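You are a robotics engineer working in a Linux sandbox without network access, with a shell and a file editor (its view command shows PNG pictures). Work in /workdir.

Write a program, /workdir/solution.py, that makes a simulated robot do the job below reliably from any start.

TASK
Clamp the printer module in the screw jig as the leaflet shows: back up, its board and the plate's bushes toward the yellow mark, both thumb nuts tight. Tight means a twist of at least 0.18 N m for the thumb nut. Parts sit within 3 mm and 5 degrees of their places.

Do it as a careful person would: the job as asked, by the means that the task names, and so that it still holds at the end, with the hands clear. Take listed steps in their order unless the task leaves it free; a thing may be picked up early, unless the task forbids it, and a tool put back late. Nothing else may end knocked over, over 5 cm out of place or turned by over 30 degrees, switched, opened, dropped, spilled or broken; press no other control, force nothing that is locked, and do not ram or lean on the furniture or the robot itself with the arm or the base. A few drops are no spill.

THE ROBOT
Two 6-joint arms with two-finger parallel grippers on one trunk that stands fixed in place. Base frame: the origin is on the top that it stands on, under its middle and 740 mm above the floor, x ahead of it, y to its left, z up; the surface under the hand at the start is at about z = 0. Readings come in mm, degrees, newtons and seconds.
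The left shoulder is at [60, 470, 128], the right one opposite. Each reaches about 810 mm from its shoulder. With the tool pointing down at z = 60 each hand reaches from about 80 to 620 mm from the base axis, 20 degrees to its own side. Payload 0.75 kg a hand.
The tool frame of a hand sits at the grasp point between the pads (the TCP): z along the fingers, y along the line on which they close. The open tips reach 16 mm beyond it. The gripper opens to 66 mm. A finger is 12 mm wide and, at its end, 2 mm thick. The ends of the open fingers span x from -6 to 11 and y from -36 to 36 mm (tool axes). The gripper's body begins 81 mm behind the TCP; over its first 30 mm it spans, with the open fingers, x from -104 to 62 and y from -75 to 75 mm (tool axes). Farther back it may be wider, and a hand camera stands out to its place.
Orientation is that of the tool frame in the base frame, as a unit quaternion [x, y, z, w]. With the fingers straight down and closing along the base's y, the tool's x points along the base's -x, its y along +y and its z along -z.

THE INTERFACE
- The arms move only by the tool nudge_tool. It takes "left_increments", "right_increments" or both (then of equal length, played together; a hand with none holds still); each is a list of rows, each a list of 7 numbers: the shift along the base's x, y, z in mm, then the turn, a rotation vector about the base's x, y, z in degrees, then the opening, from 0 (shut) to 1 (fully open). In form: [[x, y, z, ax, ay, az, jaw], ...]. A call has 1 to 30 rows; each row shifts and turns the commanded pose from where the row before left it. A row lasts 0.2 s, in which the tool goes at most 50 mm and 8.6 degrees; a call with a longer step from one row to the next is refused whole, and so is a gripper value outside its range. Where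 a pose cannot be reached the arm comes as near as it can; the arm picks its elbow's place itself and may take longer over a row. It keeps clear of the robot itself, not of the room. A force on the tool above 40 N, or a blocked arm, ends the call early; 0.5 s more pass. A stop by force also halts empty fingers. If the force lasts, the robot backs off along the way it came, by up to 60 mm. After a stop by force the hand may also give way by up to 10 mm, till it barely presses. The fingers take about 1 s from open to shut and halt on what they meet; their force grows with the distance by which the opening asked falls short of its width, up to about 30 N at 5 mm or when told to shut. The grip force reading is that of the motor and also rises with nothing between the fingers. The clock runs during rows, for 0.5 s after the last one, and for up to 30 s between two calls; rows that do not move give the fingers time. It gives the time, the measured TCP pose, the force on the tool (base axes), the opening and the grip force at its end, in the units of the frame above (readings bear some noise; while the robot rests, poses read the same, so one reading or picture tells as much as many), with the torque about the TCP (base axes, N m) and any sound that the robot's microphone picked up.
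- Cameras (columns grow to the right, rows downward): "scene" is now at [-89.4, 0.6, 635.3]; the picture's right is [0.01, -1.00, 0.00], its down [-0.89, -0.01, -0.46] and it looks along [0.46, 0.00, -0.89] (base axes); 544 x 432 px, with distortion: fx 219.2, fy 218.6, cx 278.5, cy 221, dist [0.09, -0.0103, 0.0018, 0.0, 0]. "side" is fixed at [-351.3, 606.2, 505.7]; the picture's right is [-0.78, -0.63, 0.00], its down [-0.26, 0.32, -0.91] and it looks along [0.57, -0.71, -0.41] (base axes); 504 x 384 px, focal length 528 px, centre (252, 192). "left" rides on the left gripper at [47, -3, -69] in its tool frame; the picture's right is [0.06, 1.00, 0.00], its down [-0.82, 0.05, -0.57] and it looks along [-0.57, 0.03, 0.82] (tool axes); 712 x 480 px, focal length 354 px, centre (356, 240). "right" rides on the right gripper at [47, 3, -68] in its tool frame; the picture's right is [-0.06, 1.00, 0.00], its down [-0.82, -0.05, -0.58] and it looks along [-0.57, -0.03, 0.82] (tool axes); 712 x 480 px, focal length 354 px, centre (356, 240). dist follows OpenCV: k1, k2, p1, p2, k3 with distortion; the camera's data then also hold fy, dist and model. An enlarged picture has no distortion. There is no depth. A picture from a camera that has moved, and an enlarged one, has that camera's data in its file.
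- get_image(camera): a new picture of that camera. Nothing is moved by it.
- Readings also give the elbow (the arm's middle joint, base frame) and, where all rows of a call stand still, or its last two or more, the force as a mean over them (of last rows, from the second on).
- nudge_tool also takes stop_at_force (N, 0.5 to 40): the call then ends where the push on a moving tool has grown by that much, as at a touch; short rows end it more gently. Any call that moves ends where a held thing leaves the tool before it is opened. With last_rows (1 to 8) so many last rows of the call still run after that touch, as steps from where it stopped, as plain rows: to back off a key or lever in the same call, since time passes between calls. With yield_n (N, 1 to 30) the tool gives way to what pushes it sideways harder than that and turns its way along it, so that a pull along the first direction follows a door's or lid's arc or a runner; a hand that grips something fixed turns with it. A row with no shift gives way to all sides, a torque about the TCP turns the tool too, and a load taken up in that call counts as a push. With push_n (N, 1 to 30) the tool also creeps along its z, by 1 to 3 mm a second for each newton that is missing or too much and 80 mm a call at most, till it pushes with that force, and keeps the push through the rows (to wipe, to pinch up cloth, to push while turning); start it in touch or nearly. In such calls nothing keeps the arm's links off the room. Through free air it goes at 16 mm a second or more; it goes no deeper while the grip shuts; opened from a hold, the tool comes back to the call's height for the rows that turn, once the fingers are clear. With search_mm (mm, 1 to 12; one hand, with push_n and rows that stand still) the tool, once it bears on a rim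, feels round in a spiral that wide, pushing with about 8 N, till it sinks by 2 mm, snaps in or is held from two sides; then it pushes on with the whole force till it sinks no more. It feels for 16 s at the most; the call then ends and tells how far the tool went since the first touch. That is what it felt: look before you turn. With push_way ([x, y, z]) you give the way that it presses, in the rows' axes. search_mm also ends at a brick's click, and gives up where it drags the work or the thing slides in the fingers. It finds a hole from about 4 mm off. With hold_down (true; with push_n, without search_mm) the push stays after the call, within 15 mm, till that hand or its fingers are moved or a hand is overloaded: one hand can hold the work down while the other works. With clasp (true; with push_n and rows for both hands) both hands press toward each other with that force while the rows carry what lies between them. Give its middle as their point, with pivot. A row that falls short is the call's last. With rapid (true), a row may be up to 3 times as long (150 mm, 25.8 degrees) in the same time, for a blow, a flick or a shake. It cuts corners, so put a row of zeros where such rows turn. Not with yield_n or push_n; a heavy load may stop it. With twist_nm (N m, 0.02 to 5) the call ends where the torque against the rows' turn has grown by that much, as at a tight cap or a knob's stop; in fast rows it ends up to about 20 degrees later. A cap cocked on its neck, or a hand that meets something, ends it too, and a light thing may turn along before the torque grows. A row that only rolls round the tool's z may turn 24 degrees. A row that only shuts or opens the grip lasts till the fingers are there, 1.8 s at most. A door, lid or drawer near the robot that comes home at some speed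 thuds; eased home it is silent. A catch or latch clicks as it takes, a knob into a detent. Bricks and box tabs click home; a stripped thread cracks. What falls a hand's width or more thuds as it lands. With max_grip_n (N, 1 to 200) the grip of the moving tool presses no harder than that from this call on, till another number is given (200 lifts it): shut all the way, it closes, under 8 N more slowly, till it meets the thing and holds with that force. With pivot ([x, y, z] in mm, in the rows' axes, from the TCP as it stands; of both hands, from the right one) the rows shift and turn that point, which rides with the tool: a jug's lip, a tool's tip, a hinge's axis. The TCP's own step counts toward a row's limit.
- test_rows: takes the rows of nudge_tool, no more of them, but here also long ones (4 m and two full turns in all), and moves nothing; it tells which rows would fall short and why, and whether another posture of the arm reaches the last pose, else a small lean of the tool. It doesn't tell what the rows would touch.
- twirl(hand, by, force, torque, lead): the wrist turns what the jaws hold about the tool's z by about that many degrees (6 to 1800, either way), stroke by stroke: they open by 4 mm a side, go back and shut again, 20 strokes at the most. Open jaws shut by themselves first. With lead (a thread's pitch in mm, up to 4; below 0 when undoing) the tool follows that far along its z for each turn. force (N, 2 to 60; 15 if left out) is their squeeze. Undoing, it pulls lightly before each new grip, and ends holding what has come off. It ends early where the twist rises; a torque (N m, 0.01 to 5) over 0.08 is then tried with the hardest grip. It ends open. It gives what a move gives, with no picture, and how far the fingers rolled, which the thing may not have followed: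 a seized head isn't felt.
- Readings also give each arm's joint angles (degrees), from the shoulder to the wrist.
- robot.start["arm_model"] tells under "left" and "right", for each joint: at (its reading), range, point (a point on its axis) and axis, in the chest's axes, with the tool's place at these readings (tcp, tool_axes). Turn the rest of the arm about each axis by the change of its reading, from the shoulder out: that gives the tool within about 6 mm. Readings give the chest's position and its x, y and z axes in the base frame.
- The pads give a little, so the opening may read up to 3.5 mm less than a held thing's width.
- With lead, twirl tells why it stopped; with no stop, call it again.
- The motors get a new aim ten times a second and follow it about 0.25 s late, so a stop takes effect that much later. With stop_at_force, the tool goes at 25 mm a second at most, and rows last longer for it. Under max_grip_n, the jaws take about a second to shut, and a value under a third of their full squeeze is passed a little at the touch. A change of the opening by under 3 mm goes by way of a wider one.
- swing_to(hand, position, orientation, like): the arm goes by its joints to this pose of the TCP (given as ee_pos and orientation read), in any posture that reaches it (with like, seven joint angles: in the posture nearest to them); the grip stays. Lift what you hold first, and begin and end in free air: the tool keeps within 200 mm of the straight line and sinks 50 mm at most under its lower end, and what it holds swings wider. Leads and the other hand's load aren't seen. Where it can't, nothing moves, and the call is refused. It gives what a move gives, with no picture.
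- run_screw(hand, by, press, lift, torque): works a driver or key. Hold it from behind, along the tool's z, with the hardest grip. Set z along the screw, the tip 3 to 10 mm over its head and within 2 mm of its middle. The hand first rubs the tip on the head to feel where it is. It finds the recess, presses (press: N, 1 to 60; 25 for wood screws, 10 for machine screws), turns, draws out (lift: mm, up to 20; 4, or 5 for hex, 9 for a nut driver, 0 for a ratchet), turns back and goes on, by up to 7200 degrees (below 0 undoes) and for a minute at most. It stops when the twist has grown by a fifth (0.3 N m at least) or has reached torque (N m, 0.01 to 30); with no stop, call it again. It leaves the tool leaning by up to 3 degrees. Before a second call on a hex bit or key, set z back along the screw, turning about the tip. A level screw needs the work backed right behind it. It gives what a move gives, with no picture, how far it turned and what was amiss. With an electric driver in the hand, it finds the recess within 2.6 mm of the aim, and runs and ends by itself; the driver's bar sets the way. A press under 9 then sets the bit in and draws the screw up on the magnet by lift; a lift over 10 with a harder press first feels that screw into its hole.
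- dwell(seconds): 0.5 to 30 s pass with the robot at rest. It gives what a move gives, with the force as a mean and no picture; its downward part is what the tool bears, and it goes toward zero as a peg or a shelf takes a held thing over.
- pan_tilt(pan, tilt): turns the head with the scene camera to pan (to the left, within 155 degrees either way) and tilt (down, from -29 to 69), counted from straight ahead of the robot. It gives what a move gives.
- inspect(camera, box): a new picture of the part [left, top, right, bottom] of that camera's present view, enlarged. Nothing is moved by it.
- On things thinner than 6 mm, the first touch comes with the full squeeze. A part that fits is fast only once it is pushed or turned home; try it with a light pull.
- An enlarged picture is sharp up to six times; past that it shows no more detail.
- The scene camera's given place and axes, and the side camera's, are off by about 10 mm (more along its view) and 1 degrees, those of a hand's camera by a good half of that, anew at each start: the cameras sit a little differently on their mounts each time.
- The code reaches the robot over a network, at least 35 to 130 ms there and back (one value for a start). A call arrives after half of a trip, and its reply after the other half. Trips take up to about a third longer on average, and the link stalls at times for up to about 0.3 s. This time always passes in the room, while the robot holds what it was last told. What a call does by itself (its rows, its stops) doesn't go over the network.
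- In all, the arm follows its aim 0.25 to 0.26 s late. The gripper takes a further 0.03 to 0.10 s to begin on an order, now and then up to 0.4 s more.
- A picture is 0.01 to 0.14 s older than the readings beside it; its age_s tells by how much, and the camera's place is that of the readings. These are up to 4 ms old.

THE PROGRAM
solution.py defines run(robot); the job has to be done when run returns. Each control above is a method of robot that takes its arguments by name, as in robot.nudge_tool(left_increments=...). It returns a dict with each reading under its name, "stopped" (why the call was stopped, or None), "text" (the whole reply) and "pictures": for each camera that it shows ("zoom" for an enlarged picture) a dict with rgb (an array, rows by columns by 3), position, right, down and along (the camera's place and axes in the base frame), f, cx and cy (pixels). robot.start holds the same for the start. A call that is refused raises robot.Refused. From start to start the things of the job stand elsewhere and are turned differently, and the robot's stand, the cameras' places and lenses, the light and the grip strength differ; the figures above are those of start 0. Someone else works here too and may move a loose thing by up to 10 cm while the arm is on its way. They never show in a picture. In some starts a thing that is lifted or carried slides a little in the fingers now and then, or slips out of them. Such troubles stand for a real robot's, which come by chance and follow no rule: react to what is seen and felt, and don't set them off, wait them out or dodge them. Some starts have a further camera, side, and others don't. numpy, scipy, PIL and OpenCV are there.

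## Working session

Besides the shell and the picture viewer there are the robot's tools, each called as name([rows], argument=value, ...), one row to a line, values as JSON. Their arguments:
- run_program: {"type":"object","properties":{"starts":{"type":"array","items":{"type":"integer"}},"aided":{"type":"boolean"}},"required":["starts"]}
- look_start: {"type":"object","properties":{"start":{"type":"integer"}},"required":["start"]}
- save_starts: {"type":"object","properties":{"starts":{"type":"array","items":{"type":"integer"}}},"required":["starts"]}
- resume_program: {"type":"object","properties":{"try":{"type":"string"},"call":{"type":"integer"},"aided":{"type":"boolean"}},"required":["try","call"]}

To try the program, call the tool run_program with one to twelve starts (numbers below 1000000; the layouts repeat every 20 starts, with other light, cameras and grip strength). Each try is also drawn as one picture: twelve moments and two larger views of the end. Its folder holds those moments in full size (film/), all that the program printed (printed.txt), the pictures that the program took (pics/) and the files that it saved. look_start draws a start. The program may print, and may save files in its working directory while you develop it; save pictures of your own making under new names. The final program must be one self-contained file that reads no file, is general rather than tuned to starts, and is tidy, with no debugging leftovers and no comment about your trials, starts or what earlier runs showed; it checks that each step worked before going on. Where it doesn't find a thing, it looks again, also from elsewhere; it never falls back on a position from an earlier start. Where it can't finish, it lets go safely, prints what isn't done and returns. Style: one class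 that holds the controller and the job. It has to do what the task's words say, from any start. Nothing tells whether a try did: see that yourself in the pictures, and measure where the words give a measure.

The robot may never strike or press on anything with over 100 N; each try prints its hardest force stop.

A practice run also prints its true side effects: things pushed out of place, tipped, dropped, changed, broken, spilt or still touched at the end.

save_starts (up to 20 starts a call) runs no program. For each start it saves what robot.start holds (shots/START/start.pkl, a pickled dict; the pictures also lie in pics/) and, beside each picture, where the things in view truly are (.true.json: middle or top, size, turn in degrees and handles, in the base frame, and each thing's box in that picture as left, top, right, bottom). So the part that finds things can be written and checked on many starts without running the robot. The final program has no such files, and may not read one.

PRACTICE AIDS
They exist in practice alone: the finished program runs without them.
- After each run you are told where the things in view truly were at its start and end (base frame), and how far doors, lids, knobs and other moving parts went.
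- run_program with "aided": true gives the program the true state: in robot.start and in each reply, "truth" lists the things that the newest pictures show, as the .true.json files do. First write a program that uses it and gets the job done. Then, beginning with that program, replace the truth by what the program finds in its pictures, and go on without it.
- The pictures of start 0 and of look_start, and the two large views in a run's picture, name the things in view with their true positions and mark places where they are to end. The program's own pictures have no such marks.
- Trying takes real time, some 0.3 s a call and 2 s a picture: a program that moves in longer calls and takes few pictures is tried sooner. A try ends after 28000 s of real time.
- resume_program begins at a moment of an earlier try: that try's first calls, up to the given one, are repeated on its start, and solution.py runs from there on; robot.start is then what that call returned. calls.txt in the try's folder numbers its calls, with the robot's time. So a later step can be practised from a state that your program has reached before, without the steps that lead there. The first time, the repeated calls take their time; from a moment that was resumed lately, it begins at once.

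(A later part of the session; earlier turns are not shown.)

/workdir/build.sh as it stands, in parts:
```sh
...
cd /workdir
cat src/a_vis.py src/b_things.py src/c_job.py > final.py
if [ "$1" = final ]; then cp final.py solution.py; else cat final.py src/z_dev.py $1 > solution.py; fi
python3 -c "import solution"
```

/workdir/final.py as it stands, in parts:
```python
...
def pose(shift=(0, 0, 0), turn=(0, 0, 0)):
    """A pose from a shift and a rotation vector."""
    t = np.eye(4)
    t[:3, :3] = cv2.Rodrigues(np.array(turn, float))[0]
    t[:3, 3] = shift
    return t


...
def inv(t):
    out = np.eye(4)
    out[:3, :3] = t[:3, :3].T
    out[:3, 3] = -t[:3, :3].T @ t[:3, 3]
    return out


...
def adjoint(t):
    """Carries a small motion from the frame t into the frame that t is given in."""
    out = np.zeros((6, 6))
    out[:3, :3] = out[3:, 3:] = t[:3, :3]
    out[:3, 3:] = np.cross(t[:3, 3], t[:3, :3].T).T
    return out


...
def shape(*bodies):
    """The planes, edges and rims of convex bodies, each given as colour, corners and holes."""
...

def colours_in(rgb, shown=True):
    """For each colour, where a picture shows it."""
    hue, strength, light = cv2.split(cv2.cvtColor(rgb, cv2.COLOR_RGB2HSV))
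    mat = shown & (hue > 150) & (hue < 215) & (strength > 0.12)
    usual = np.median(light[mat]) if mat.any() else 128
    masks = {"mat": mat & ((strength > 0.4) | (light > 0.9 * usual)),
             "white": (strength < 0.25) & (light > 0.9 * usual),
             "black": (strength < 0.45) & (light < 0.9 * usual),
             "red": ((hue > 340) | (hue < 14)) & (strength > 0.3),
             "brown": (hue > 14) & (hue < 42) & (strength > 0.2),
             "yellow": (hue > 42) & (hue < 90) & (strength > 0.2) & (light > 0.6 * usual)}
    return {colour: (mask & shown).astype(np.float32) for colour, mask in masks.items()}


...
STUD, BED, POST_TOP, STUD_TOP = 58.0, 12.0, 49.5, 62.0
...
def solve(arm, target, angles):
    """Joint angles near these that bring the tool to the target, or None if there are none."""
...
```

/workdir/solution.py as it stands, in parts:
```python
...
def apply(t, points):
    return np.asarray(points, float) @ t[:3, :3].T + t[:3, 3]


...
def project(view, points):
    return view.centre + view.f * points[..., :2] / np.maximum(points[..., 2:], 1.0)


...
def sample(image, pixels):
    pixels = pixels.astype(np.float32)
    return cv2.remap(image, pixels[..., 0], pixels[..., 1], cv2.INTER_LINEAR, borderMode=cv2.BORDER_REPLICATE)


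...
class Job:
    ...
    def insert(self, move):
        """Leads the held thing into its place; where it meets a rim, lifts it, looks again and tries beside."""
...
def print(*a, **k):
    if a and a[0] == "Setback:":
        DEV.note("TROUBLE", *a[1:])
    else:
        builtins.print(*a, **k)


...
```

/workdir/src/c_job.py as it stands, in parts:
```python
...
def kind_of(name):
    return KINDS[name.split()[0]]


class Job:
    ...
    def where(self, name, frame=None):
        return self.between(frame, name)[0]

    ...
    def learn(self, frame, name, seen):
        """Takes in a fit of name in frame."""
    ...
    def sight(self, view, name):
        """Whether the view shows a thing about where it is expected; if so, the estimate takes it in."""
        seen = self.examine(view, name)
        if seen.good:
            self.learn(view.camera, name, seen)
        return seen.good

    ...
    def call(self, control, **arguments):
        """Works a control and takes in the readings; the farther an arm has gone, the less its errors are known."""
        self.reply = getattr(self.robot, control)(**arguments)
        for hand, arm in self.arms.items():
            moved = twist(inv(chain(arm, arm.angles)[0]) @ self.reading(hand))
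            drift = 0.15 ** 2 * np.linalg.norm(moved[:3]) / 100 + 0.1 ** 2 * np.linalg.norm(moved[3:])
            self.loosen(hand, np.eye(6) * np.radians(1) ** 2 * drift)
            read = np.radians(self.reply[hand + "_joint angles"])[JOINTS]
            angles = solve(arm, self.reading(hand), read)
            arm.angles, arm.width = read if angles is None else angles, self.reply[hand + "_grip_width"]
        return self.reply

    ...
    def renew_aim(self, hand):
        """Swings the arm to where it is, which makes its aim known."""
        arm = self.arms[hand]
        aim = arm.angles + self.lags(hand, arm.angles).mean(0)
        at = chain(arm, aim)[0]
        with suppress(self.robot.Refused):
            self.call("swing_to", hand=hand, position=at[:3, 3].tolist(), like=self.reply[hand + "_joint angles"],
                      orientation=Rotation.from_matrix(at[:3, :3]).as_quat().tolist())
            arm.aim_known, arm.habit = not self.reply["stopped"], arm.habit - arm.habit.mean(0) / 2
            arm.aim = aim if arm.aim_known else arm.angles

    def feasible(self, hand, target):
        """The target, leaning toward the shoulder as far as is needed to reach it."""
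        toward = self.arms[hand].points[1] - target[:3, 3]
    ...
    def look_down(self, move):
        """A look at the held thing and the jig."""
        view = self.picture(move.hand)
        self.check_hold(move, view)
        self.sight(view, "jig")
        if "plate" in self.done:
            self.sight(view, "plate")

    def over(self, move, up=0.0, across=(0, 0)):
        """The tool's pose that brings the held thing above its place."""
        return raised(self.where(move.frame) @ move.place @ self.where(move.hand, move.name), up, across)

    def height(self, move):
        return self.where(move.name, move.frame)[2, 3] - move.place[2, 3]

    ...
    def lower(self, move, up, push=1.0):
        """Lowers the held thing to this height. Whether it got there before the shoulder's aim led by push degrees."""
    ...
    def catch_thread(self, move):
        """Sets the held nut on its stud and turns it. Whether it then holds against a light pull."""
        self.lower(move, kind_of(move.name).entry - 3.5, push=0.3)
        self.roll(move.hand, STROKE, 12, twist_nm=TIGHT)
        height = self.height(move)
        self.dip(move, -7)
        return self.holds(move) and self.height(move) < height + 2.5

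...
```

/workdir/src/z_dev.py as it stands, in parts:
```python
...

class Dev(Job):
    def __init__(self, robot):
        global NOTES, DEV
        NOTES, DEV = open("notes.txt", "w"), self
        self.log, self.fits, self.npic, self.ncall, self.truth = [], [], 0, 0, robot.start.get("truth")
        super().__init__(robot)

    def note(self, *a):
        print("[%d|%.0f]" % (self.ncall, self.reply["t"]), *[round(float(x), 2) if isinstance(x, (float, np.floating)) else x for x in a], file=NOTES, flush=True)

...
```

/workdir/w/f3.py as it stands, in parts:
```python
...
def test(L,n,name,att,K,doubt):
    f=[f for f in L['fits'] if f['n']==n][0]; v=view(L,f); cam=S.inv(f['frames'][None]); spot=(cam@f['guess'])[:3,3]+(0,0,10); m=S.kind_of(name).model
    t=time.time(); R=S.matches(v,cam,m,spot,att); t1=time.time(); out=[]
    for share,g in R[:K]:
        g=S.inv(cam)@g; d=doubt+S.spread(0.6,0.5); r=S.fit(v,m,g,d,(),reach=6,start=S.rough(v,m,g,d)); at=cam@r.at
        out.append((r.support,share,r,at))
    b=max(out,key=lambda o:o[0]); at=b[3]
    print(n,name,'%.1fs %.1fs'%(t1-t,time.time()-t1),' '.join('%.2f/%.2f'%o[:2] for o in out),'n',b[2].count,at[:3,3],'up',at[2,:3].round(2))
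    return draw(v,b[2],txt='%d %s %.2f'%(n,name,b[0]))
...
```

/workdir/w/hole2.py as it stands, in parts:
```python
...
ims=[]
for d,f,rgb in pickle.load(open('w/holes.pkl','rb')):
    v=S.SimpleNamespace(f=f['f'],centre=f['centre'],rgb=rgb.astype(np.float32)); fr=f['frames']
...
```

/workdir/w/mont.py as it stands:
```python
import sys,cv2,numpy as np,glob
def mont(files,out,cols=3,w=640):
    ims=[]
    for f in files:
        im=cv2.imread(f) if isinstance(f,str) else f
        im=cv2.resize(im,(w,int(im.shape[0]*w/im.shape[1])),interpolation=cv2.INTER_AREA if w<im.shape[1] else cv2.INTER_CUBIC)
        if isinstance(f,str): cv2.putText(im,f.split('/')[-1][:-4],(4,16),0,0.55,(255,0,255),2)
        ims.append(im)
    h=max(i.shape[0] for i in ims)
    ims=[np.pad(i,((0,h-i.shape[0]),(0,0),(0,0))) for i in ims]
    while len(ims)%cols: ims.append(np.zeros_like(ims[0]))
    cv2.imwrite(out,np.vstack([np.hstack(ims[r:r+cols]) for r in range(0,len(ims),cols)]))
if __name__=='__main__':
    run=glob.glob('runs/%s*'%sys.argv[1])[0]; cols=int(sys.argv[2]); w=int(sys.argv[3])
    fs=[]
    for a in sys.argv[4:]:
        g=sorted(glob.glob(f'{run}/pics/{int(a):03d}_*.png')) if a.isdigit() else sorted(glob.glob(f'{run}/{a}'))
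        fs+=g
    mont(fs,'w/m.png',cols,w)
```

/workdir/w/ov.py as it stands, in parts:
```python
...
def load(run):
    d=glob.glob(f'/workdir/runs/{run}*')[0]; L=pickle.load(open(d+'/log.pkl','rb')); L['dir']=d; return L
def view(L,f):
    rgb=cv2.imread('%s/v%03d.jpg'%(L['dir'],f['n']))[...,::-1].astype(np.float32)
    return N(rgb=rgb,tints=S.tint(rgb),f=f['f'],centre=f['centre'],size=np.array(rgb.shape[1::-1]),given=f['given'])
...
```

View /workdir/w/m.png

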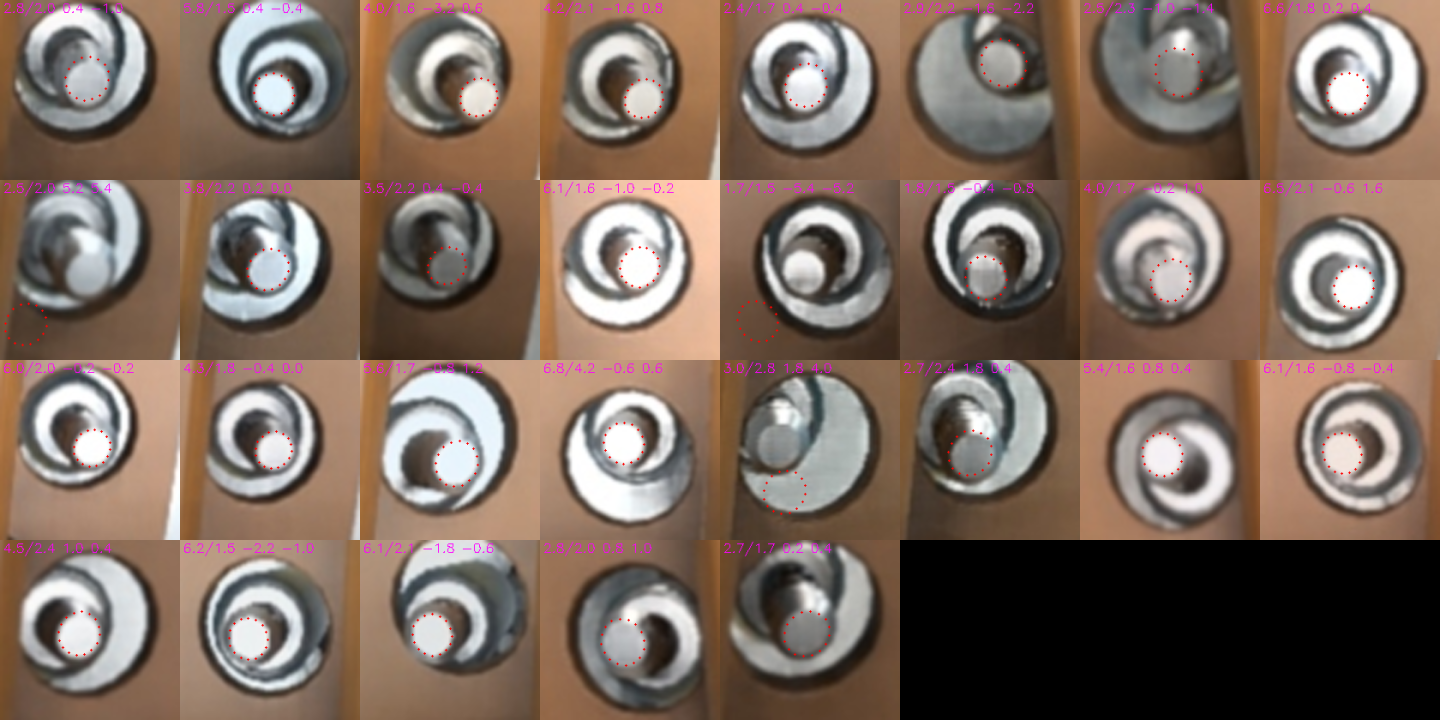

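```bash
cd /workdir; cat > w/hole3.py <<'EOF'
import sys,glob,pickle,itertools; sys.path.insert(0,'.'); sys.path.insert(0,'w')
import solution as S, numpy as np, cv2
from solution import *
from mont import mont
steps = np.arange(-5, 5.1, 0.2)
shifts = np.array([(x, y, 0) for x in steps for y in steps if np.hypot(x,y)<5])
ring = np.array([(np.cos(a), np.sin(a), 0) for a in np.arange(24) * np.pi / 12])
def flat_top(view, at, centre, radii, k1, k2, al):
    core, inside, outside = [sample(view.rgb, project(view, apply(at, centre + shifts[:, None] + r * ring))) for r in radii]
    uneven = np.linalg.norm(inside - core.mean(1, keepdims=True), axis=2).mean(1)
    score = np.log(np.linalg.norm(outside - inside, axis=2) + k1).mean(1) - al*np.log(uneven + k2)
    best = score.argmax()
    rival = score[np.linalg.norm(shifts - shifts[best], axis=1) > 1.5].max()
    return shifts[best], score[best], rival
C=[]
for d,f,rgb in pickle.load(open('w/holes.pkl','rb')):
    v=S.SimpleNamespace(f=f['f'],centre=f['centre'],rgb=rgb.astype(np.float32)); fr=f['frames']
    p=min((np.array((58*s,0,62.)) for s in (-1,1)),key=lambda p:abs(S.apply(fr['jig'],p)[0])); C.append((v,fr['jig'],p,rgb))
res=[]
for radii,k1,k2,al in itertools.product([(0.6,1.3,2.5),(0.6,1.4,2.4),(0.6,1.2,2.3),(0.6,1.3,2.8)],(1,4),(4,10),(0.6,1)):
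    r=[flat_top(v,at,p,radii,k1,k2,al) for v,at,p,_ in C]; m=np.sort([a[1]-a[2] for a in r]); res.append((m[:5].mean(),radii,k1,k2,al,m[:6].round(2),r))
res.sort(key=lambda e:-e[0])
for e in res[:6]: print(e[:6])
ims=[]
for (v,at,p,rgb),(sh,sc,rv) in zip(C,res[0][6]):
    c=S.project(v,S.apply(at,p)); im=cv2.resize(cv2.getRectSubPix(rgb[...,::-1].copy(),(70,70),tuple(c)),None,fx=3,fy=3,interpolation=cv2.INTER_CUBIC)
    for a in np.arange(16)*np.pi/8:
        q=(S.project(v,S.apply(at,p+sh+2*np.array([np.cos(a),np.sin(a),0])))-c)*3+104.5
        cv2.circle(im,tuple(np.round(q).astype(int).tolist()),1,(0,0,255),-1)
    cv2.putText(im,'%.2f/%.2f'%(sc,sc-rv),(3,18),0,0.7,(255,0,255),2); ims.append(im)
mont(ims,'w/m.png',10,140)
EOF
python3 w/hole3.py
```

```text
(np.float32(0.26125392), (0.6, 1.4, 2.4), 1, 10, 1, array([0.12, 0.16, 0.31, 0.34, 0.37, 0.41], dtype=float32))
(np.float32(0.21444836), (0.6, 1.4, 2.4), 1, 4, 1, array([0.01, 0.16, 0.19, 0.32, 0.39, 0.42], dtype=float32))
(np.float32(0.2142003), (0.6, 1.4, 2.4), 4, 10, 1, array([0.1 , 0.13, 0.22, 0.3 , 0.33, 0.36], dtype=float32))
(np.float32(0.18425843), (0.6, 1.4, 2.4), 1, 4, 0.6, array([0.09, 0.15, 0.16, 0.18, 0.34, 0.4 ], dtype=float32))
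(np.float32(0.1763823), (0.6, 1.4, 2.4), 4, 4, 0.6, array([0.1 , 0.12, 0.14, 0.19, 0.33, 0.37], dtype=float32))
(np.float32(0.17391482), (0.6, 1.4, 2.4), 4, 4, 1, array([0.02, 0.09, 0.13, 0.28, 0.34, 0.38], dtype=float32))
```

View /workdir/w/m.png

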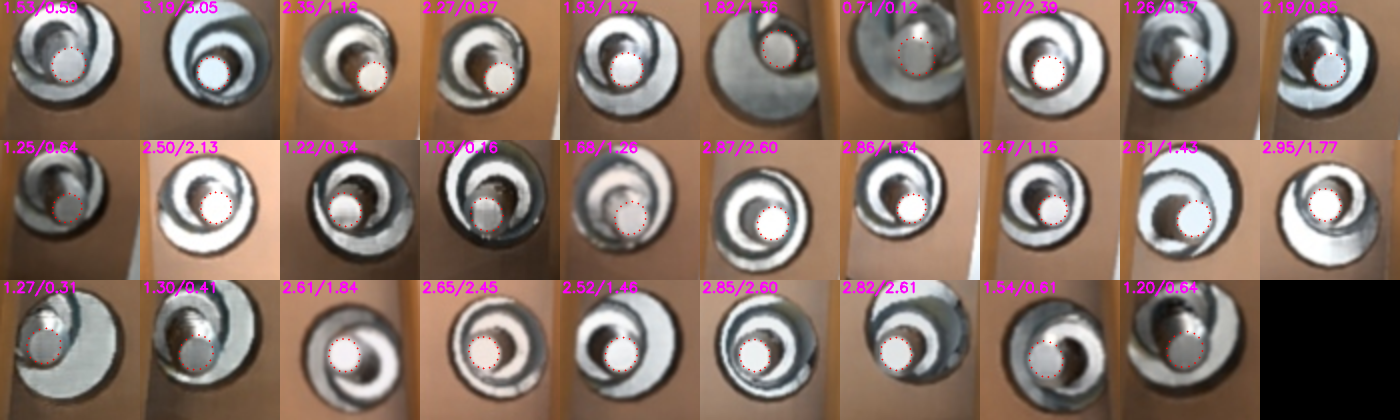

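```bash
cd /workdir; rm -rf src_017; cp -r src src_017; python3 - <<'EOF'
import re
p='src/a_vis.py'; s=open(p).read()
s=s.replace('''def colours_in(rgb, shown=True):''','''def stud_top(view, at, middle):
    """Like a fit, for the flat top of a bright stud: an even disc, bordered all round, near this point of a shape."""
    steps, angles = np.arange(-5, 5.1, 0.2), np.arange(24) * np.pi / 12
    shifts = np.array([(x, y, 0) for x in steps for y in steps if np.hypot(x, y) < 5])
    ring = np.c_[np.cos(angles), np.sin(angles), 0 * angles]
    core, inside, outside = [sample(view.rgb, project(view, apply(at, middle + shifts[:, None] + radius * ring)))
                             for radius in (0.6, 1.4, 2.4)]
    uneven = np.linalg.norm(inside - core.mean(1, keepdims=True), axis=2).mean(1)
    score = np.log(np.linalg.norm(outside - inside, axis=2) + 1).mean(1) - np.log(uneven + 10)
    best, ray = shifts[score.argmax()], middle - inv(at)[:3, 3]
    rival = score[np.linalg.norm(shifts - best, axis=1) > 1.5].max()
    slope = np.c_[np.eye(2), -ray[:2] / ray[2]] @ adjoint(pose(-middle))[:3]
    return SimpleNamespace(info=slope.T @ slope / 0.2 ** 2, pull=slope.T @ best[:2] / 0.2 ** 2,
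                           good=score.max() > max(rival + 0.15, 0.9))


def colours_in(rgb, shown=True):''')
open(p,'w').write(s)
p='src/c_job.py'; s=open(p).read()
s=s.replace('''        if "plate" in self.done:
            self.sight(view, "plate")

    def over(''','''        if "plate" in self.done:
            self.sight(view, "plate")
        if move.name == "nest" and self.height(move) < STUD_TOP - BED:
            near = np.array([np.copysign(STUD, self.where(move.hand, "jig")[0, 3]), 0, STUD_TOP])
            seen = stud_top(view, self.where("jig", view.camera), near)
            if seen.good:
                self.learn(view.camera, "jig", seen)

    def over(''')
s=s.replace('''"""A look at the held thing and the jig."""''','''"""A look at the held thing and the jig; the nest hides the jig but for a stud that shows in its hole."""''')
s=s.replace("drift = 0.15 ** 2 *","drift = 0.2 ** 2 *")
s=s.replace('''            arm.aim = aim if arm.aim_known else arm.angles
''','''            arm.aim = aim if arm.aim_known else arm.angles
            if not arm.aim_known:
                raise RuntimeError(f"the {hand} arm was stopped")
''')
s=s.replace('''        self.lower(move, kind_of(move.name).entry - 3.5, push=0.3)
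''','''        self.lower(move, kind_of(move.name).entry + 2)
        self.lower(move, kind_of(move.name).entry - 3.5, push=0.3)
''')
open(p,'w').write(s)
p='src/z_dev.py'; s=open(p).read()
s=s.replace('''class Dev(Job):''','''_stud_top = stud_top


def stud_top(view, at, middle):
    s = _stud_top(view, at, middle)
    DEV.note("  stud", s.good, np.linalg.lstsq(s.info[:2, :2], s.pull[:2], rcond=None)[0])
    return s


class Dev(Job):''')
open(p,'w').write(s)
EOF
./build.sh; python3 - <<'EOF'
import sys,pickle; sys.path.insert(0,'/workdir')
import os; os.chdir('/workdir')
import final as S, numpy as np, time
for d,f,rgb in pickle.load(open('w/holes.pkl','rb'))[:8]:
    v=S.SimpleNamespace(f=f['f'],centre=f['centre'],rgb=rgb.astype(np.float32)); fr=f['frames']
    h=f['parent']['nest']
    near=np.array([np.copysign(58,(S.inv(fr['jig'])@fr[h])[0,3]),0,62]); t=time.time()
    s=S.stud_top(v,fr['jig'],near); print(d,s.good,np.linalg.solve(s.info[:2,:2],s.pull[:2]).round(1),round(time.time()-t,3))
EOF
```

```text
runs/017_start20 True [ 0.2 -0.6] 0.061
runs/017_start21 True [ 0.4 -0.4] 0.051
runs/017_start22 True [-3.2  0.8] 0.05
runs/017_start22 True [-1.4  1. ] 0.05
runs/017_start23 True [0.4 0. ] 0.046
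runs/017_start24 True [-1.6 -2.2] 0.048
runs/017_start24 False [-1.  -1.4] 0.049
runs/017_start26 True [0.2 0.4] 0.046
```

run_program(starts=[28,29,31,35,36,37,38,42,44,46,52,53], aided=true)

```text
start 28: the program ran to its end; ended at 579 s after 363 calls; force stops 0; side effects: none; picture: runs/018_start28/film.png
truly, at the start (base frame, mm): module nest middle [130.0, -9.0, 11.0], turned 98.0 degrees; bare printer module middle [408.0, 163.0, 16.0], turned 89.0 degrees; guide plate middle [281.0, -322.0, 11.0], turned -164.0 degrees; thumb nut middle [431.0, -148.0, 8.0], turned -57.0 degrees; thumb nut middle [220.0, -102.0, 8.0], turned -79.0 degrees; screw jig leaflet middle [624.0, -40.0, 133.0], turned -90.0 degrees; solder reel middle [515.0, -460.0, 15.0], turned 130.0 degrees
truly, at the end (base frame, mm): module nest middle [315.0, -39.0, 23.0], turned 90.0 degrees; bare printer module middle [318.0, -40.0, 33.0], turned 90.0 degrees; guide plate middle [323.0, -39.0, 60.0], turned -90.0 degrees; thumb nut middle [315.0, 18.0, 63.0], turned 34.0 degrees; thumb nut middle [315.0, -98.0, 63.0], turned 13.0 degrees; top case middle [315.0, 450.0, 16.0], turned -88.0 degrees; solder reel middle [515.0, -460.0, 15.0], turned 130.0 degrees; display middle [365.0, 575.0, 5.0], turned -93.0 degrees; keypad middle [270.0, 575.0, 7.0], turned -85.0 degrees; printer cover middle [465.0, 560.0, 18.0], turned -86.0 degrees; pink display cloth middle [594.0, 388.0, 20.0]; solder reel middle [545.0, -550.0, 15.0], turned 90.0 degrees; solder reel middle [625.0, -490.0, 15.0], turned 170.0 degrees; bottom case middle [345.0, 710.0, 25.0], turned -90.0 degrees
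The module is clamped and both nuts are tight.
troubles ['the nest is not where it was']

start 29: the program ran to its end; ended at 661 s after 416 calls; force stops 0; side effects: none; picture: runs/018_start29/film.png
truly, at the start (base frame, mm): module nest middle [444.0, 35.0, 11.0], turned -79.0 degrees; bare printer module middle [347.0, 223.0, 16.0], turned 87.0 degrees; guide plate middle [282.0, -340.0, 11.0], turned 82.0 degrees; thumb nut middle [357.0, 134.0, 8.0], turned -85.0 degrees; thumb nut middle [180.0, -36.0, 8.0], turned 87.0 degrees; screw jig leaflet middle [630.0, 28.0, 133.0], turned -91.0 degrees; solder reel middle [515.0, -410.0, 15.0], turned 130.0 degrees
truly, at the end (base frame, mm): module nest middle [315.0, 10.0, 23.0], turned 90.0 degrees; bare printer module middle [317.0, 10.0, 33.0], turned 90.0 degrees; guide plate middle [322.0, 10.0, 60.0], turned -90.0 degrees; thumb nut middle [315.0, 68.0, 63.0], turned 4.0 degrees; thumb nut middle [315.0, -48.0, 63.0], turned 143.0 degrees; top case middle [315.0, 500.0, 16.0], turned -88.0 degrees; solder reel middle [515.0, -410.0, 15.0], turned 130.0 degrees; solder reel middle [545.0, -500.0, 15.0], turned 90.0 degrees; display middle [365.0, 625.0, 5.0], turned -93.0 degrees; pink display cloth middle [594.0, 438.0, 20.0]; keypad middle [270.0, 625.0, 7.0], turned -85.0 degrees; printer cover middle [465.0, 610.0, 18.0], turned -86.0 degrees; solder reel middle [625.0, -440.0, 15.0], turned 170.0 degrees; bottom case middle [345.0, 760.0, 25.0], turned -90.0 degrees
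The module is clamped and both nuts are tight.
troubles ['the nest is not where it was', 'the right arm was stopped', 'the plate is not in the hand as it should be', 'the right arm was stopped']

start 31: the program ran to its end; ended at 561 s after 339 calls; force stops 0; side effects: none; picture: runs/018_start31/film.png
truly, at the start (base frame, mm): module nest middle [242.0, 222.0, 11.0], turned 143.0 degrees; bare printer module middle [426.0, 168.0, 16.0], turned 102.0 degrees; guide plate middle [362.0, -218.0, 11.0], turned 93.0 degrees; thumb nut middle [229.0, 101.0, 8.0], turned -91.0 degrees; thumb nut middle [274.0, -137.0, 8.0], turned -117.0 degrees; screw jig leaflet middle [602.0, -71.0, 133.0], turned -95.0 degrees; top case middle [315.0, 500.0, 16.0], turned -88.0 degrees; solder reel middle [515.0, -410.0, 15.0], turned 130.0 degrees
truly, at the end (base frame, mm): module nest middle [315.0, 10.0, 23.0], turned -90.0 degrees; bare printer module middle [318.0, 10.0, 33.0], turned 90.0 degrees; guide plate middle [323.0, 10.0, 60.0], turned -90.0 degrees; thumb nut middle [315.0, 68.0, 63.0], turned -31.0 degrees; thumb nut middle [315.0, -48.0, 63.0], turned -30.0 degrees; top case middle [315.0, 500.0, 16.0], turned -88.0 degrees; solder reel middle [515.0, -410.0, 15.0], turned 130.0 degrees; solder reel middle [545.0, -500.0, 15.0], turned 90.0 degrees; pink display cloth middle [594.0, 438.0, 20.0]; display middle [365.0, 625.0, 5.0], turned -93.0 degrees; keypad middle [270.0, 625.0, 7.0], turned -85.0 degrees; printer cover middle [465.0, 610.0, 18.0], turned -86.0 degrees; solder reel middle [625.0, -440.0, 15.0], turned 170.0 degrees; screw jig leaflet middle [602.0, -71.0, 133.0], turned -95.0 degrees; bottom case middle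 [345.0, 760.0, 25.0], turned -90.0 degrees
The module is clamped and both nuts are tight.
troubles []

start 35: the program ran to its end; ended at 597 s after 367 calls; force stops 0; side effects: none; picture: runs/018_start35/film.png
truly, at the start (base frame, mm): module nest middle [229.0, 240.0, 11.0], turned -172.0 degrees; bare printer module middle [397.0, 185.0, 16.0], turned 106.0 degrees; guide plate middle [302.0, -345.0, 11.0], turned -136.0 degrees; thumb nut middle [415.0, -158.0, 8.0], turned 30.0 degrees; thumb nut middle [425.0, -67.0, 8.0], turned 89.0 degrees; screw jig leaflet middle [616.0, -8.0, 133.0], turned -87.0 degrees; solder reel middle [515.0, -460.0, 15.0], turned 130.0 degrees; top case middle [315.0, 450.0, 16.0], turned -88.0 degrees
truly, at the end (base frame, mm): module nest middle [315.0, -40.0, 23.0], turned -90.0 degrees; bare printer module middle [318.0, -39.0, 33.0], turned 91.0 degrees; guide plate middle [323.0, -39.0, 60.0], turned -90.0 degrees; thumb nut middle [315.0, -98.0, 63.0], turned 110.0 degrees; thumb nut middle [315.0, 18.0, 63.0], turned -177.0 degrees; top case middle [315.0, 450.0, 16.0], turned -88.0 degrees; solder reel middle [515.0, -460.0, 15.0], turned 130.0 degrees; display middle [365.0, 575.0, 5.0], turned -93.0 degrees; printer cover middle [465.0, 560.0, 18.0], turned -86.0 degrees; keypad middle [270.0, 575.0, 7.0], turned -85.0 degrees; pink display cloth middle [594.0, 388.0, 20.0]; solder reel middle [545.0, -550.0, 15.0], turned 90.0 degrees; solder reel middle [625.0, -490.0, 15.0], turned 170.0 degrees; bottom case middle [345.0, 710.0, 25.0], turned -90.0 degrees
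The module is clamped and both nuts are tight.
troubles ['the nest is not where it was']

start 36: the program ran to its end; ended at 551 s after 337 calls; force stops 0; side effects: none; picture: runs/018_start36/film.png
truly, at the start (base frame, mm): module nest middle [118.0, -133.0, 11.0], turned 117.0 degrees; bare printer module middle [239.0, 122.0, 16.0], turned 61.0 degrees; guide plate middle [303.0, -226.0, 11.0], turned 58.0 degrees; thumb nut middle [342.0, -393.0, 8.0], turned 119.0 degrees; thumb nut middle [414.0, -127.0, 8.0], turned 144.0 degrees; printer cover middle [415.0, 560.0, 18.0], turned -86.0 degrees; top case middle [265.0, 450.0, 16.0], turned -88.0 degrees; display middle [315.0, 575.0, 5.0], turned -93.0 degrees; pink display cloth middle [544.0, 388.0, 20.0]; solder reel middle [465.0, -460.0, 15.0], turned 130.0 degrees; keypad middle [220.0, 575.0, 7.0], turned -85.0 degrees; terminal leaflet middle [589.0, 710.0, 133.0], turned -90.0 degrees; bottom case middle [295.0, 710.0, 25.0], turned -90.0 degrees; solder reel middle [495.0, -550.0, 15.0], turned 90.0 degrees; solder reel middle [575.0, -490.0, 15.0], turned 170.0 degrees; screw jig leaflet middle [578.0, -33.0, 133.0], turned -89.0 degrees
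truly, at the end (base frame, mm): module nest middle [265.0, -40.0, 23.0], turned 90.0 degrees; bare printer module middle [269.0, -41.0, 33.0], turned 90.0 degrees; guide plate middle [272.0, -40.0, 60.0], turned -90.0 degrees; thumb nut middle [265.0, 18.0, 63.0], turned -120.0 degrees; thumb nut middle [265.0, -98.0, 63.0], turned -127.0 degrees; top case middle [265.0, 450.0, 16.0], turned -88.0 degrees; solder reel middle [465.0, -460.0, 15.0], turned 130.0 degrees; pink display cloth middle [544.0, 388.0, 20.0]; printer cover middle [415.0, 560.0, 18.0], turned -86.0 degrees; display middle [315.0, 575.0, 5.0], turned -93.0 degrees; solder reel middle [495.0, -550.0, 15.0], turned 90.0 degrees; keypad middle [220.0, 575.0, 7.0], turned -85.0 degrees; solder reel middle [575.0, -490.0, 15.0], turned 170.0 degrees; bottom case middle [295.0, 710.0, 25.0], turned -90.0 degrees; screw jig leaflet middle [578.0, -33.0, 133.0], turned -89.0 degrees; terminal leaflet middle [589.0, 710.0, 133.0], turned -90.0 degrees
The module is clamped and both nuts are tight.
troubles []

start 37: the program ran to its end; ended at 674 s after 399 calls; force stops 0; side effects: none; picture: runs/018_start37/film.png
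truly, at the start (base frame, mm): module nest middle [205.0, 250.0, 11.0], turned -18.0 degrees; bare printer module middle [431.0, 126.0, 16.0], turned 54.0 degrees; guide plate middle [483.0, -328.0, 11.0], turned -104.0 degrees; thumb nut middle [141.0, -125.0, 8.0], turned 167.0 degrees; thumb nut middle [163.0, 33.0, 8.0], turned 12.0 degrees; screw jig leaflet middle [616.0, -8.0, 133.0], turned -94.0 degrees; top case middle [315.0, 450.0, 16.0], turned -88.0 degrees; solder reel middle [515.0, -460.0, 15.0], turned 130.0 degrees
truly, at the end (base frame, mm): module nest middle [315.0, -40.0, 23.0], turned 90.0 degrees; bare printer module middle [318.0, -40.0, 33.0], turned 90.0 degrees; guide plate middle [323.0, -39.0, 60.0], turned -90.0 degrees; thumb nut middle [315.0, -98.0, 63.0], turned -123.0 degrees; thumb nut middle [315.0, 18.0, 63.0], turned 91.0 degrees; top case middle [315.0, 450.0, 16.0], turned -88.0 degrees; solder reel middle [515.0, -460.0, 15.0], turned 130.0 degrees; display middle [365.0, 575.0, 5.0], turned -93.0 degrees; keypad middle [270.0, 575.0, 7.0], turned -85.0 degrees; printer cover middle [465.0, 560.0, 18.0], turned -86.0 degrees; pink display cloth middle [594.0, 388.0, 20.0]; solder reel middle [545.0, -550.0, 15.0], turned 90.0 degrees; solder reel middle [625.0, -490.0, 15.0], turned 170.0 degrees; bottom case middle [345.0, 710.0, 25.0], turned -90.0 degrees
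The module is clamped and both nuts are tight.
troubles []

start 38: the program ran to its end; ended at 616 s after 373 calls; force stops 0; side effects: none; picture: runs/018_start38/film.png
truly, at the start (base frame, mm): module nest middle [268.0, 347.0, 11.0], turned 128.0 degrees; bare printer module middle [298.0, 170.0, 16.0], turned 69.0 degrees; guide plate middle [445.0, -73.0, 11.0], turned -112.0 degrees; thumb nut middle [455.0, 86.0, 8.0], turned -137.0 degrees; thumb nut middle [397.0, 87.0, 8.0], turned 99.0 degrees; screw jig leaflet middle [624.0, 10.0, 133.0], turned -90.0 degrees; top case middle [315.0, 500.0, 16.0], turned -88.0 degrees
truly, at the end (base frame, mm): module nest middle [315.0, 10.0, 23.0], turned 90.0 degrees; bare printer module middle [319.0, 9.0, 33.0], turned 90.0 degrees; guide plate middle [323.0, 11.0, 60.0], turned -90.0 degrees; thumb nut middle [315.0, -48.0, 63.0], turned -71.0 degrees; thumb nut middle [315.0, 68.0, 63.0], turned 92.0 degrees; top case middle [315.0, 500.0, 16.0], turned -88.0 degrees; solder reel middle [515.0, -410.0, 15.0], turned 130.0 degrees; solder reel middle [545.0, -500.0, 15.0], turned 90.0 degrees; pink display cloth middle [594.0, 438.0, 20.0]; display middle [365.0, 625.0, 5.0], turned -93.0 degrees; printer cover middle [465.0, 610.0, 18.0], turned -86.0 degrees; keypad middle [270.0, 625.0, 7.0], turned -85.0 degrees; solder reel middle [625.0, -440.0, 15.0], turned 170.0 degrees
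The module is clamped and both nuts are tight.
troubles []

start 42: the program ran to its end; ended at 648 s after 364 calls; force stops 0; side effects: none; picture: runs/018_start42/film.png
truly, at the start (base frame, mm): module nest middle [55.0, 201.0, 11.0], turned 148.0 degrees; bare printer module middle [323.0, 233.0, 16.0], turned 100.0 degrees; guide plate middle [327.0, -245.0, 11.0], turned 131.0 degrees; thumb nut middle [193.0, -153.0, 8.0], turned 117.0 degrees; thumb nut middle [321.0, -146.0, 8.0], turned -91.0 degrees; screw jig leaflet middle [580.0, -19.0, 133.0], turned -91.0 degrees; solder reel middle [465.0, -410.0, 15.0], turned 130.0 degrees; solder reel middle [575.0, -440.0, 15.0], turned 170.0 degrees; solder reel middle [495.0, -500.0, 15.0], turned 90.0 degrees; pink display cloth middle [544.0, 438.0, 20.0]
truly, at the end (base frame, mm): module nest middle [265.0, 10.0, 23.0], turned -90.0 degrees; bare printer module middle [268.0, 9.0, 33.0], turned 90.0 degrees; guide plate middle [272.0, 10.0, 60.0], turned -90.0 degrees; thumb nut middle [265.0, 68.0, 63.0], turned -119.0 degrees; thumb nut middle [265.0, -48.0, 63.0], turned -12.0 degrees; solder reel middle [465.0, -410.0, 15.0], turned 130.0 degrees; top case middle [265.0, 500.0, 16.0], turned -88.0 degrees; solder reel middle [495.0, -500.0, 15.0], turned 90.0 degrees; pink display cloth middle [544.0, 438.0, 20.0]; solder reel middle [575.0, -440.0, 15.0], turned 170.0 degrees; printer cover middle [415.0, 610.0, 18.0], turned -86.0 degrees; display middle [315.0, 625.0, 5.0], turned -93.0 degrees; keypad middle [220.0, 625.0, 7.0], turned -85.0 degrees; screw jig leaflet middle [580.0, -19.0, 133.0], turned -91.0 degrees
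The module is clamped and both nuts are tight.
troubles []

start 44: the program ran to its end; ended at 710 s after 437 calls; force stops 0; side effects: none; picture: runs/018_start44/film.png
truly, at the start (base frame, mm): module nest middle [246.0, 227.0, 11.0], turned 58.0 degrees; bare printer module middle [436.0, 130.0, 16.0], turned 85.0 degrees; guide plate middle [184.0, -243.0, 11.0], turned 66.0 degrees; thumb nut middle [430.0, -131.0, 8.0], turned 49.0 degrees; thumb nut middle [354.0, -232.0, 8.0], turned -166.0 degrees; screw jig leaflet middle [608.0, -111.0, 133.0], turned -90.0 degrees; solder reel middle [515.0, -510.0, 15.0], turned 130.0 degrees; top case middle [315.0, 400.0, 16.0], turned -88.0 degrees; pink display cloth middle [594.0, 338.0, 20.0]; solder reel middle [625.0, -540.0, 15.0], turned 170.0 degrees; solder reel middle [545.0, -600.0, 15.0], turned 90.0 degrees
truly, at the end (base frame, mm): module nest middle [315.0, -90.0, 23.0], turned -90.0 degrees; bare printer module middle [317.0, -90.0, 33.0], turned 90.0 degrees; guide plate middle [322.0, -90.0, 60.0], turned -90.0 degrees; thumb nut middle [315.0, -148.0, 63.0], turned 145.0 degrees; thumb nut middle [315.0, -32.0, 63.0], turned -81.0 degrees; top case middle [315.0, 400.0, 16.0], turned -88.0 degrees; display middle [365.0, 525.0, 5.0], turned -93.0 degrees; keypad middle [270.0, 525.0, 7.0], turned -85.0 degrees; printer cover middle [465.0, 510.0, 18.0], turned -86.0 degrees; solder reel middle [515.0, -510.0, 15.0], turned 130.0 degrees; pink display cloth middle [594.0, 338.0, 20.0]; bottom case middle [345.0, 660.0, 25.0], turned -90.0 degrees; solder reel middle [545.0, -600.0, 15.0], turned 90.0 degrees; screw jig leaflet middle [608.0, -111.0, 133.0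], turned -90.0 degrees; solder reel middle [625.0, -540.0, 15.0], turned 170.0 degrees; terminal leaflet middle [639.0, 660.0, 133.0], turned -90.0 degrees
The module is clamped and both nuts are tight.
troubles ['the module is not where it was']

start 46: the program ran to its end; ended at 902 s after 566 calls; force stops 1, the hardest at 63 N; side effects: none; picture: runs/018_start46/film.png
truly, at the start (base frame, mm): module nest middle [110.0, 156.0, 11.0], turned 87.0 degrees; bare printer module middle [334.0, 184.0, 16.0], turned 62.0 degrees; guide plate middle [183.0, -161.0, 11.0], turned 161.0 degrees; thumb nut middle [186.0, 127.0, 8.0], turned 52.0 degrees; thumb nut middle [395.0, -172.0, 8.0], turned -177.0 degrees; screw jig leaflet middle [566.0, -49.0, 133.0], turned -90.0 degrees; top case middle [265.0, 450.0, 16.0], turned -88.0 degrees; solder reel middle [465.0, -460.0, 15.0], turned 130.0 degrees; pink display cloth middle [544.0, 388.0, 20.0]
truly, at the end (base frame, mm): module nest middle [266.0, -40.0, 23.0], turned 90.0 degrees; bare printer module middle [268.0, -40.0, 33.0], turned 90.0 degrees; guide plate middle [273.0, -40.0, 60.0], turned -90.0 degrees; thumb nut middle [265.0, -98.0, 63.0], turned 157.0 degrees; thumb nut middle [265.0, 18.0, 63.0], turned -91.0 degrees; top case middle [265.0, 450.0, 16.0], turned -88.0 degrees; solder reel middle [465.0, -460.0, 15.0], turned 130.0 degrees; pink display cloth middle [544.0, 388.0, 20.0]; printer cover middle [415.0, 560.0, 18.0], turned -86.0 degrees; display middle [315.0, 575.0, 5.0], turned -93.0 degrees; solder reel middle [495.0, -550.0, 15.0], turned 90.0 degrees; keypad middle [220.0, 575.0, 7.0], turned -85.0 degrees; solder reel middle [575.0, -490.0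, 15.0], turned 170.0 degrees; bottom case middle [295.0, 710.0, 25.0], turned -90.0 degrees; screw jig leaflet middle [566.0, -49.0, 133.0], turned -90.0 degrees; terminal leaflet middle [588.0, 710.0, 133.0], turned -90.0 degrees
The module is clamped and both nuts are tight.
troubles ['the left arm was stopped', 'the nest is not where it was', 'the left arm was stopped', 'the right arm was stopped', 'the nut 2 is not in the hand as it should be', 'the left arm was stopped', 'no hand can take the nut 2 to the jig', 'no hand can take the nut 2 to the jig', 'no hand can take the nut 2 to the jig', 'no hand can take the nut 2 to the jig']

start 52: the program ran to its end; ended at 579 s after 357 calls; force stops 0; side effects: none; picture: runs/018_start52/film.png
truly, at the start (base frame, mm): module nest middle [299.0, 250.0, 11.0], turned -26.0 degrees; bare printer module middle [380.0, 103.0, 16.0], turned 89.0 degrees; guide plate middle [361.0, -196.0, 11.0], turned 18.0 degrees; thumb nut middle [156.0, 116.0, 8.0], turned -154.0 degrees; thumb nut middle [383.0, -29.0, 8.0], turned -121.0 degrees; screw jig leaflet middle [578.0, -65.0, 133.0], turned -89.0 degrees; top case middle [265.0, 450.0, 16.0], turned -88.0 degrees; pink display cloth middle [544.0, 388.0, 20.0]; solder reel middle [465.0, -460.0, 15.0], turned 130.0 degrees
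truly, at the end (base frame, mm): module nest middle [265.0, -40.0, 23.0], turned 90.0 degrees; bare printer module middle [269.0, -40.0, 33.0], turned 90.0 degrees; guide plate middle [272.0, -40.0, 60.0], turned -90.0 degrees; thumb nut middle [265.0, 18.0, 63.0], turned -82.0 degrees; thumb nut middle [265.0, -98.0, 63.0], turned -51.0 degrees; top case middle [265.0, 450.0, 16.0], turned -88.0 degrees; solder reel middle [465.0, -460.0, 15.0], turned 130.0 degrees; pink display cloth middle [544.0, 388.0, 20.0]; printer cover middle [415.0, 560.0, 18.0], turned -86.0 degrees; display middle [315.0, 575.0, 5.0], turned -93.0 degrees; solder reel middle [495.0, -550.0, 15.0], turned 90.0 degrees; keypad middle [220.0, 575.0, 7.0], turned -85.0 degrees; solder reel middle [575.0, -490.0, 15.0], turned 170.0 degrees; screw jig leaflet middle [578.0, -65.0, 133.0], turned -89.0 degrees; bottom case middle [295.0, 710.0, 25.0], turned -90.0 degrees; terminal leaflet middle [588.0, 710.0, 133.0], turned -90.0 degrees
The module is clamped and both nuts are tight.
troubles []

start 53: the program ran to its end; ended at 552 s after 345 calls; force stops 0; side effects: none; picture: runs/018_start53/film.png
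truly, at the start (base frame, mm): module nest middle [203.0, 298.0, 11.0], turned -118.0 degrees; bare printer module middle [351.0, 172.0, 16.0], turned 117.0 degrees; guide plate middle [267.0, -190.0, 11.0], turned -110.0 degrees; thumb nut middle [354.0, 57.0, 8.0], turned 143.0 degrees; thumb nut middle [324.0, -63.0, 8.0], turned 23.0 degrees; screw jig leaflet middle [524.0, 10.0, 133.0], turned -90.0 degrees; pink display cloth middle [494.0, 438.0, 20.0]; top case middle [215.0, 500.0, 16.0], turned -88.0 degrees; solder reel middle [415.0, -410.0, 15.0], turned 130.0 degrees
truly, at the end (base frame, mm): module nest middle [215.0, 10.0, 23.0], turned -90.0 degrees; bare printer module middle [218.0, 9.0, 33.0], turned 90.0 degrees; guide plate middle [222.0, 10.0, 60.0], turned -90.0 degrees; thumb nut middle [215.0, 68.0, 63.0], turned -167.0 degrees; thumb nut middle [215.0, -48.0, 63.0], turned 119.0 degrees; solder reel middle [415.0, -410.0, 15.0], turned 130.0 degrees; pink display cloth middle [494.0, 438.0, 20.0]; solder reel middle [445.0, -500.0, 15.0], turned 90.0 degrees; top case middle [215.0, 500.0, 16.0], turned -88.0 degrees; solder reel middle [525.0, -440.0, 15.0], turned 170.0 degrees; printer cover middle [365.0, 610.0, 18.0], turned -86.0 degrees; display middle [265.0, 625.0, 5.0], turned -93.0 degrees; keypad middle [170.0, 625.0, 7.0], turned -85.0 degrees; screw jig leaflet middle [524.0, 10.0, 133.0], turned -90.0 degrees
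The module is clamped and both nuts are tight.
troubles []
```

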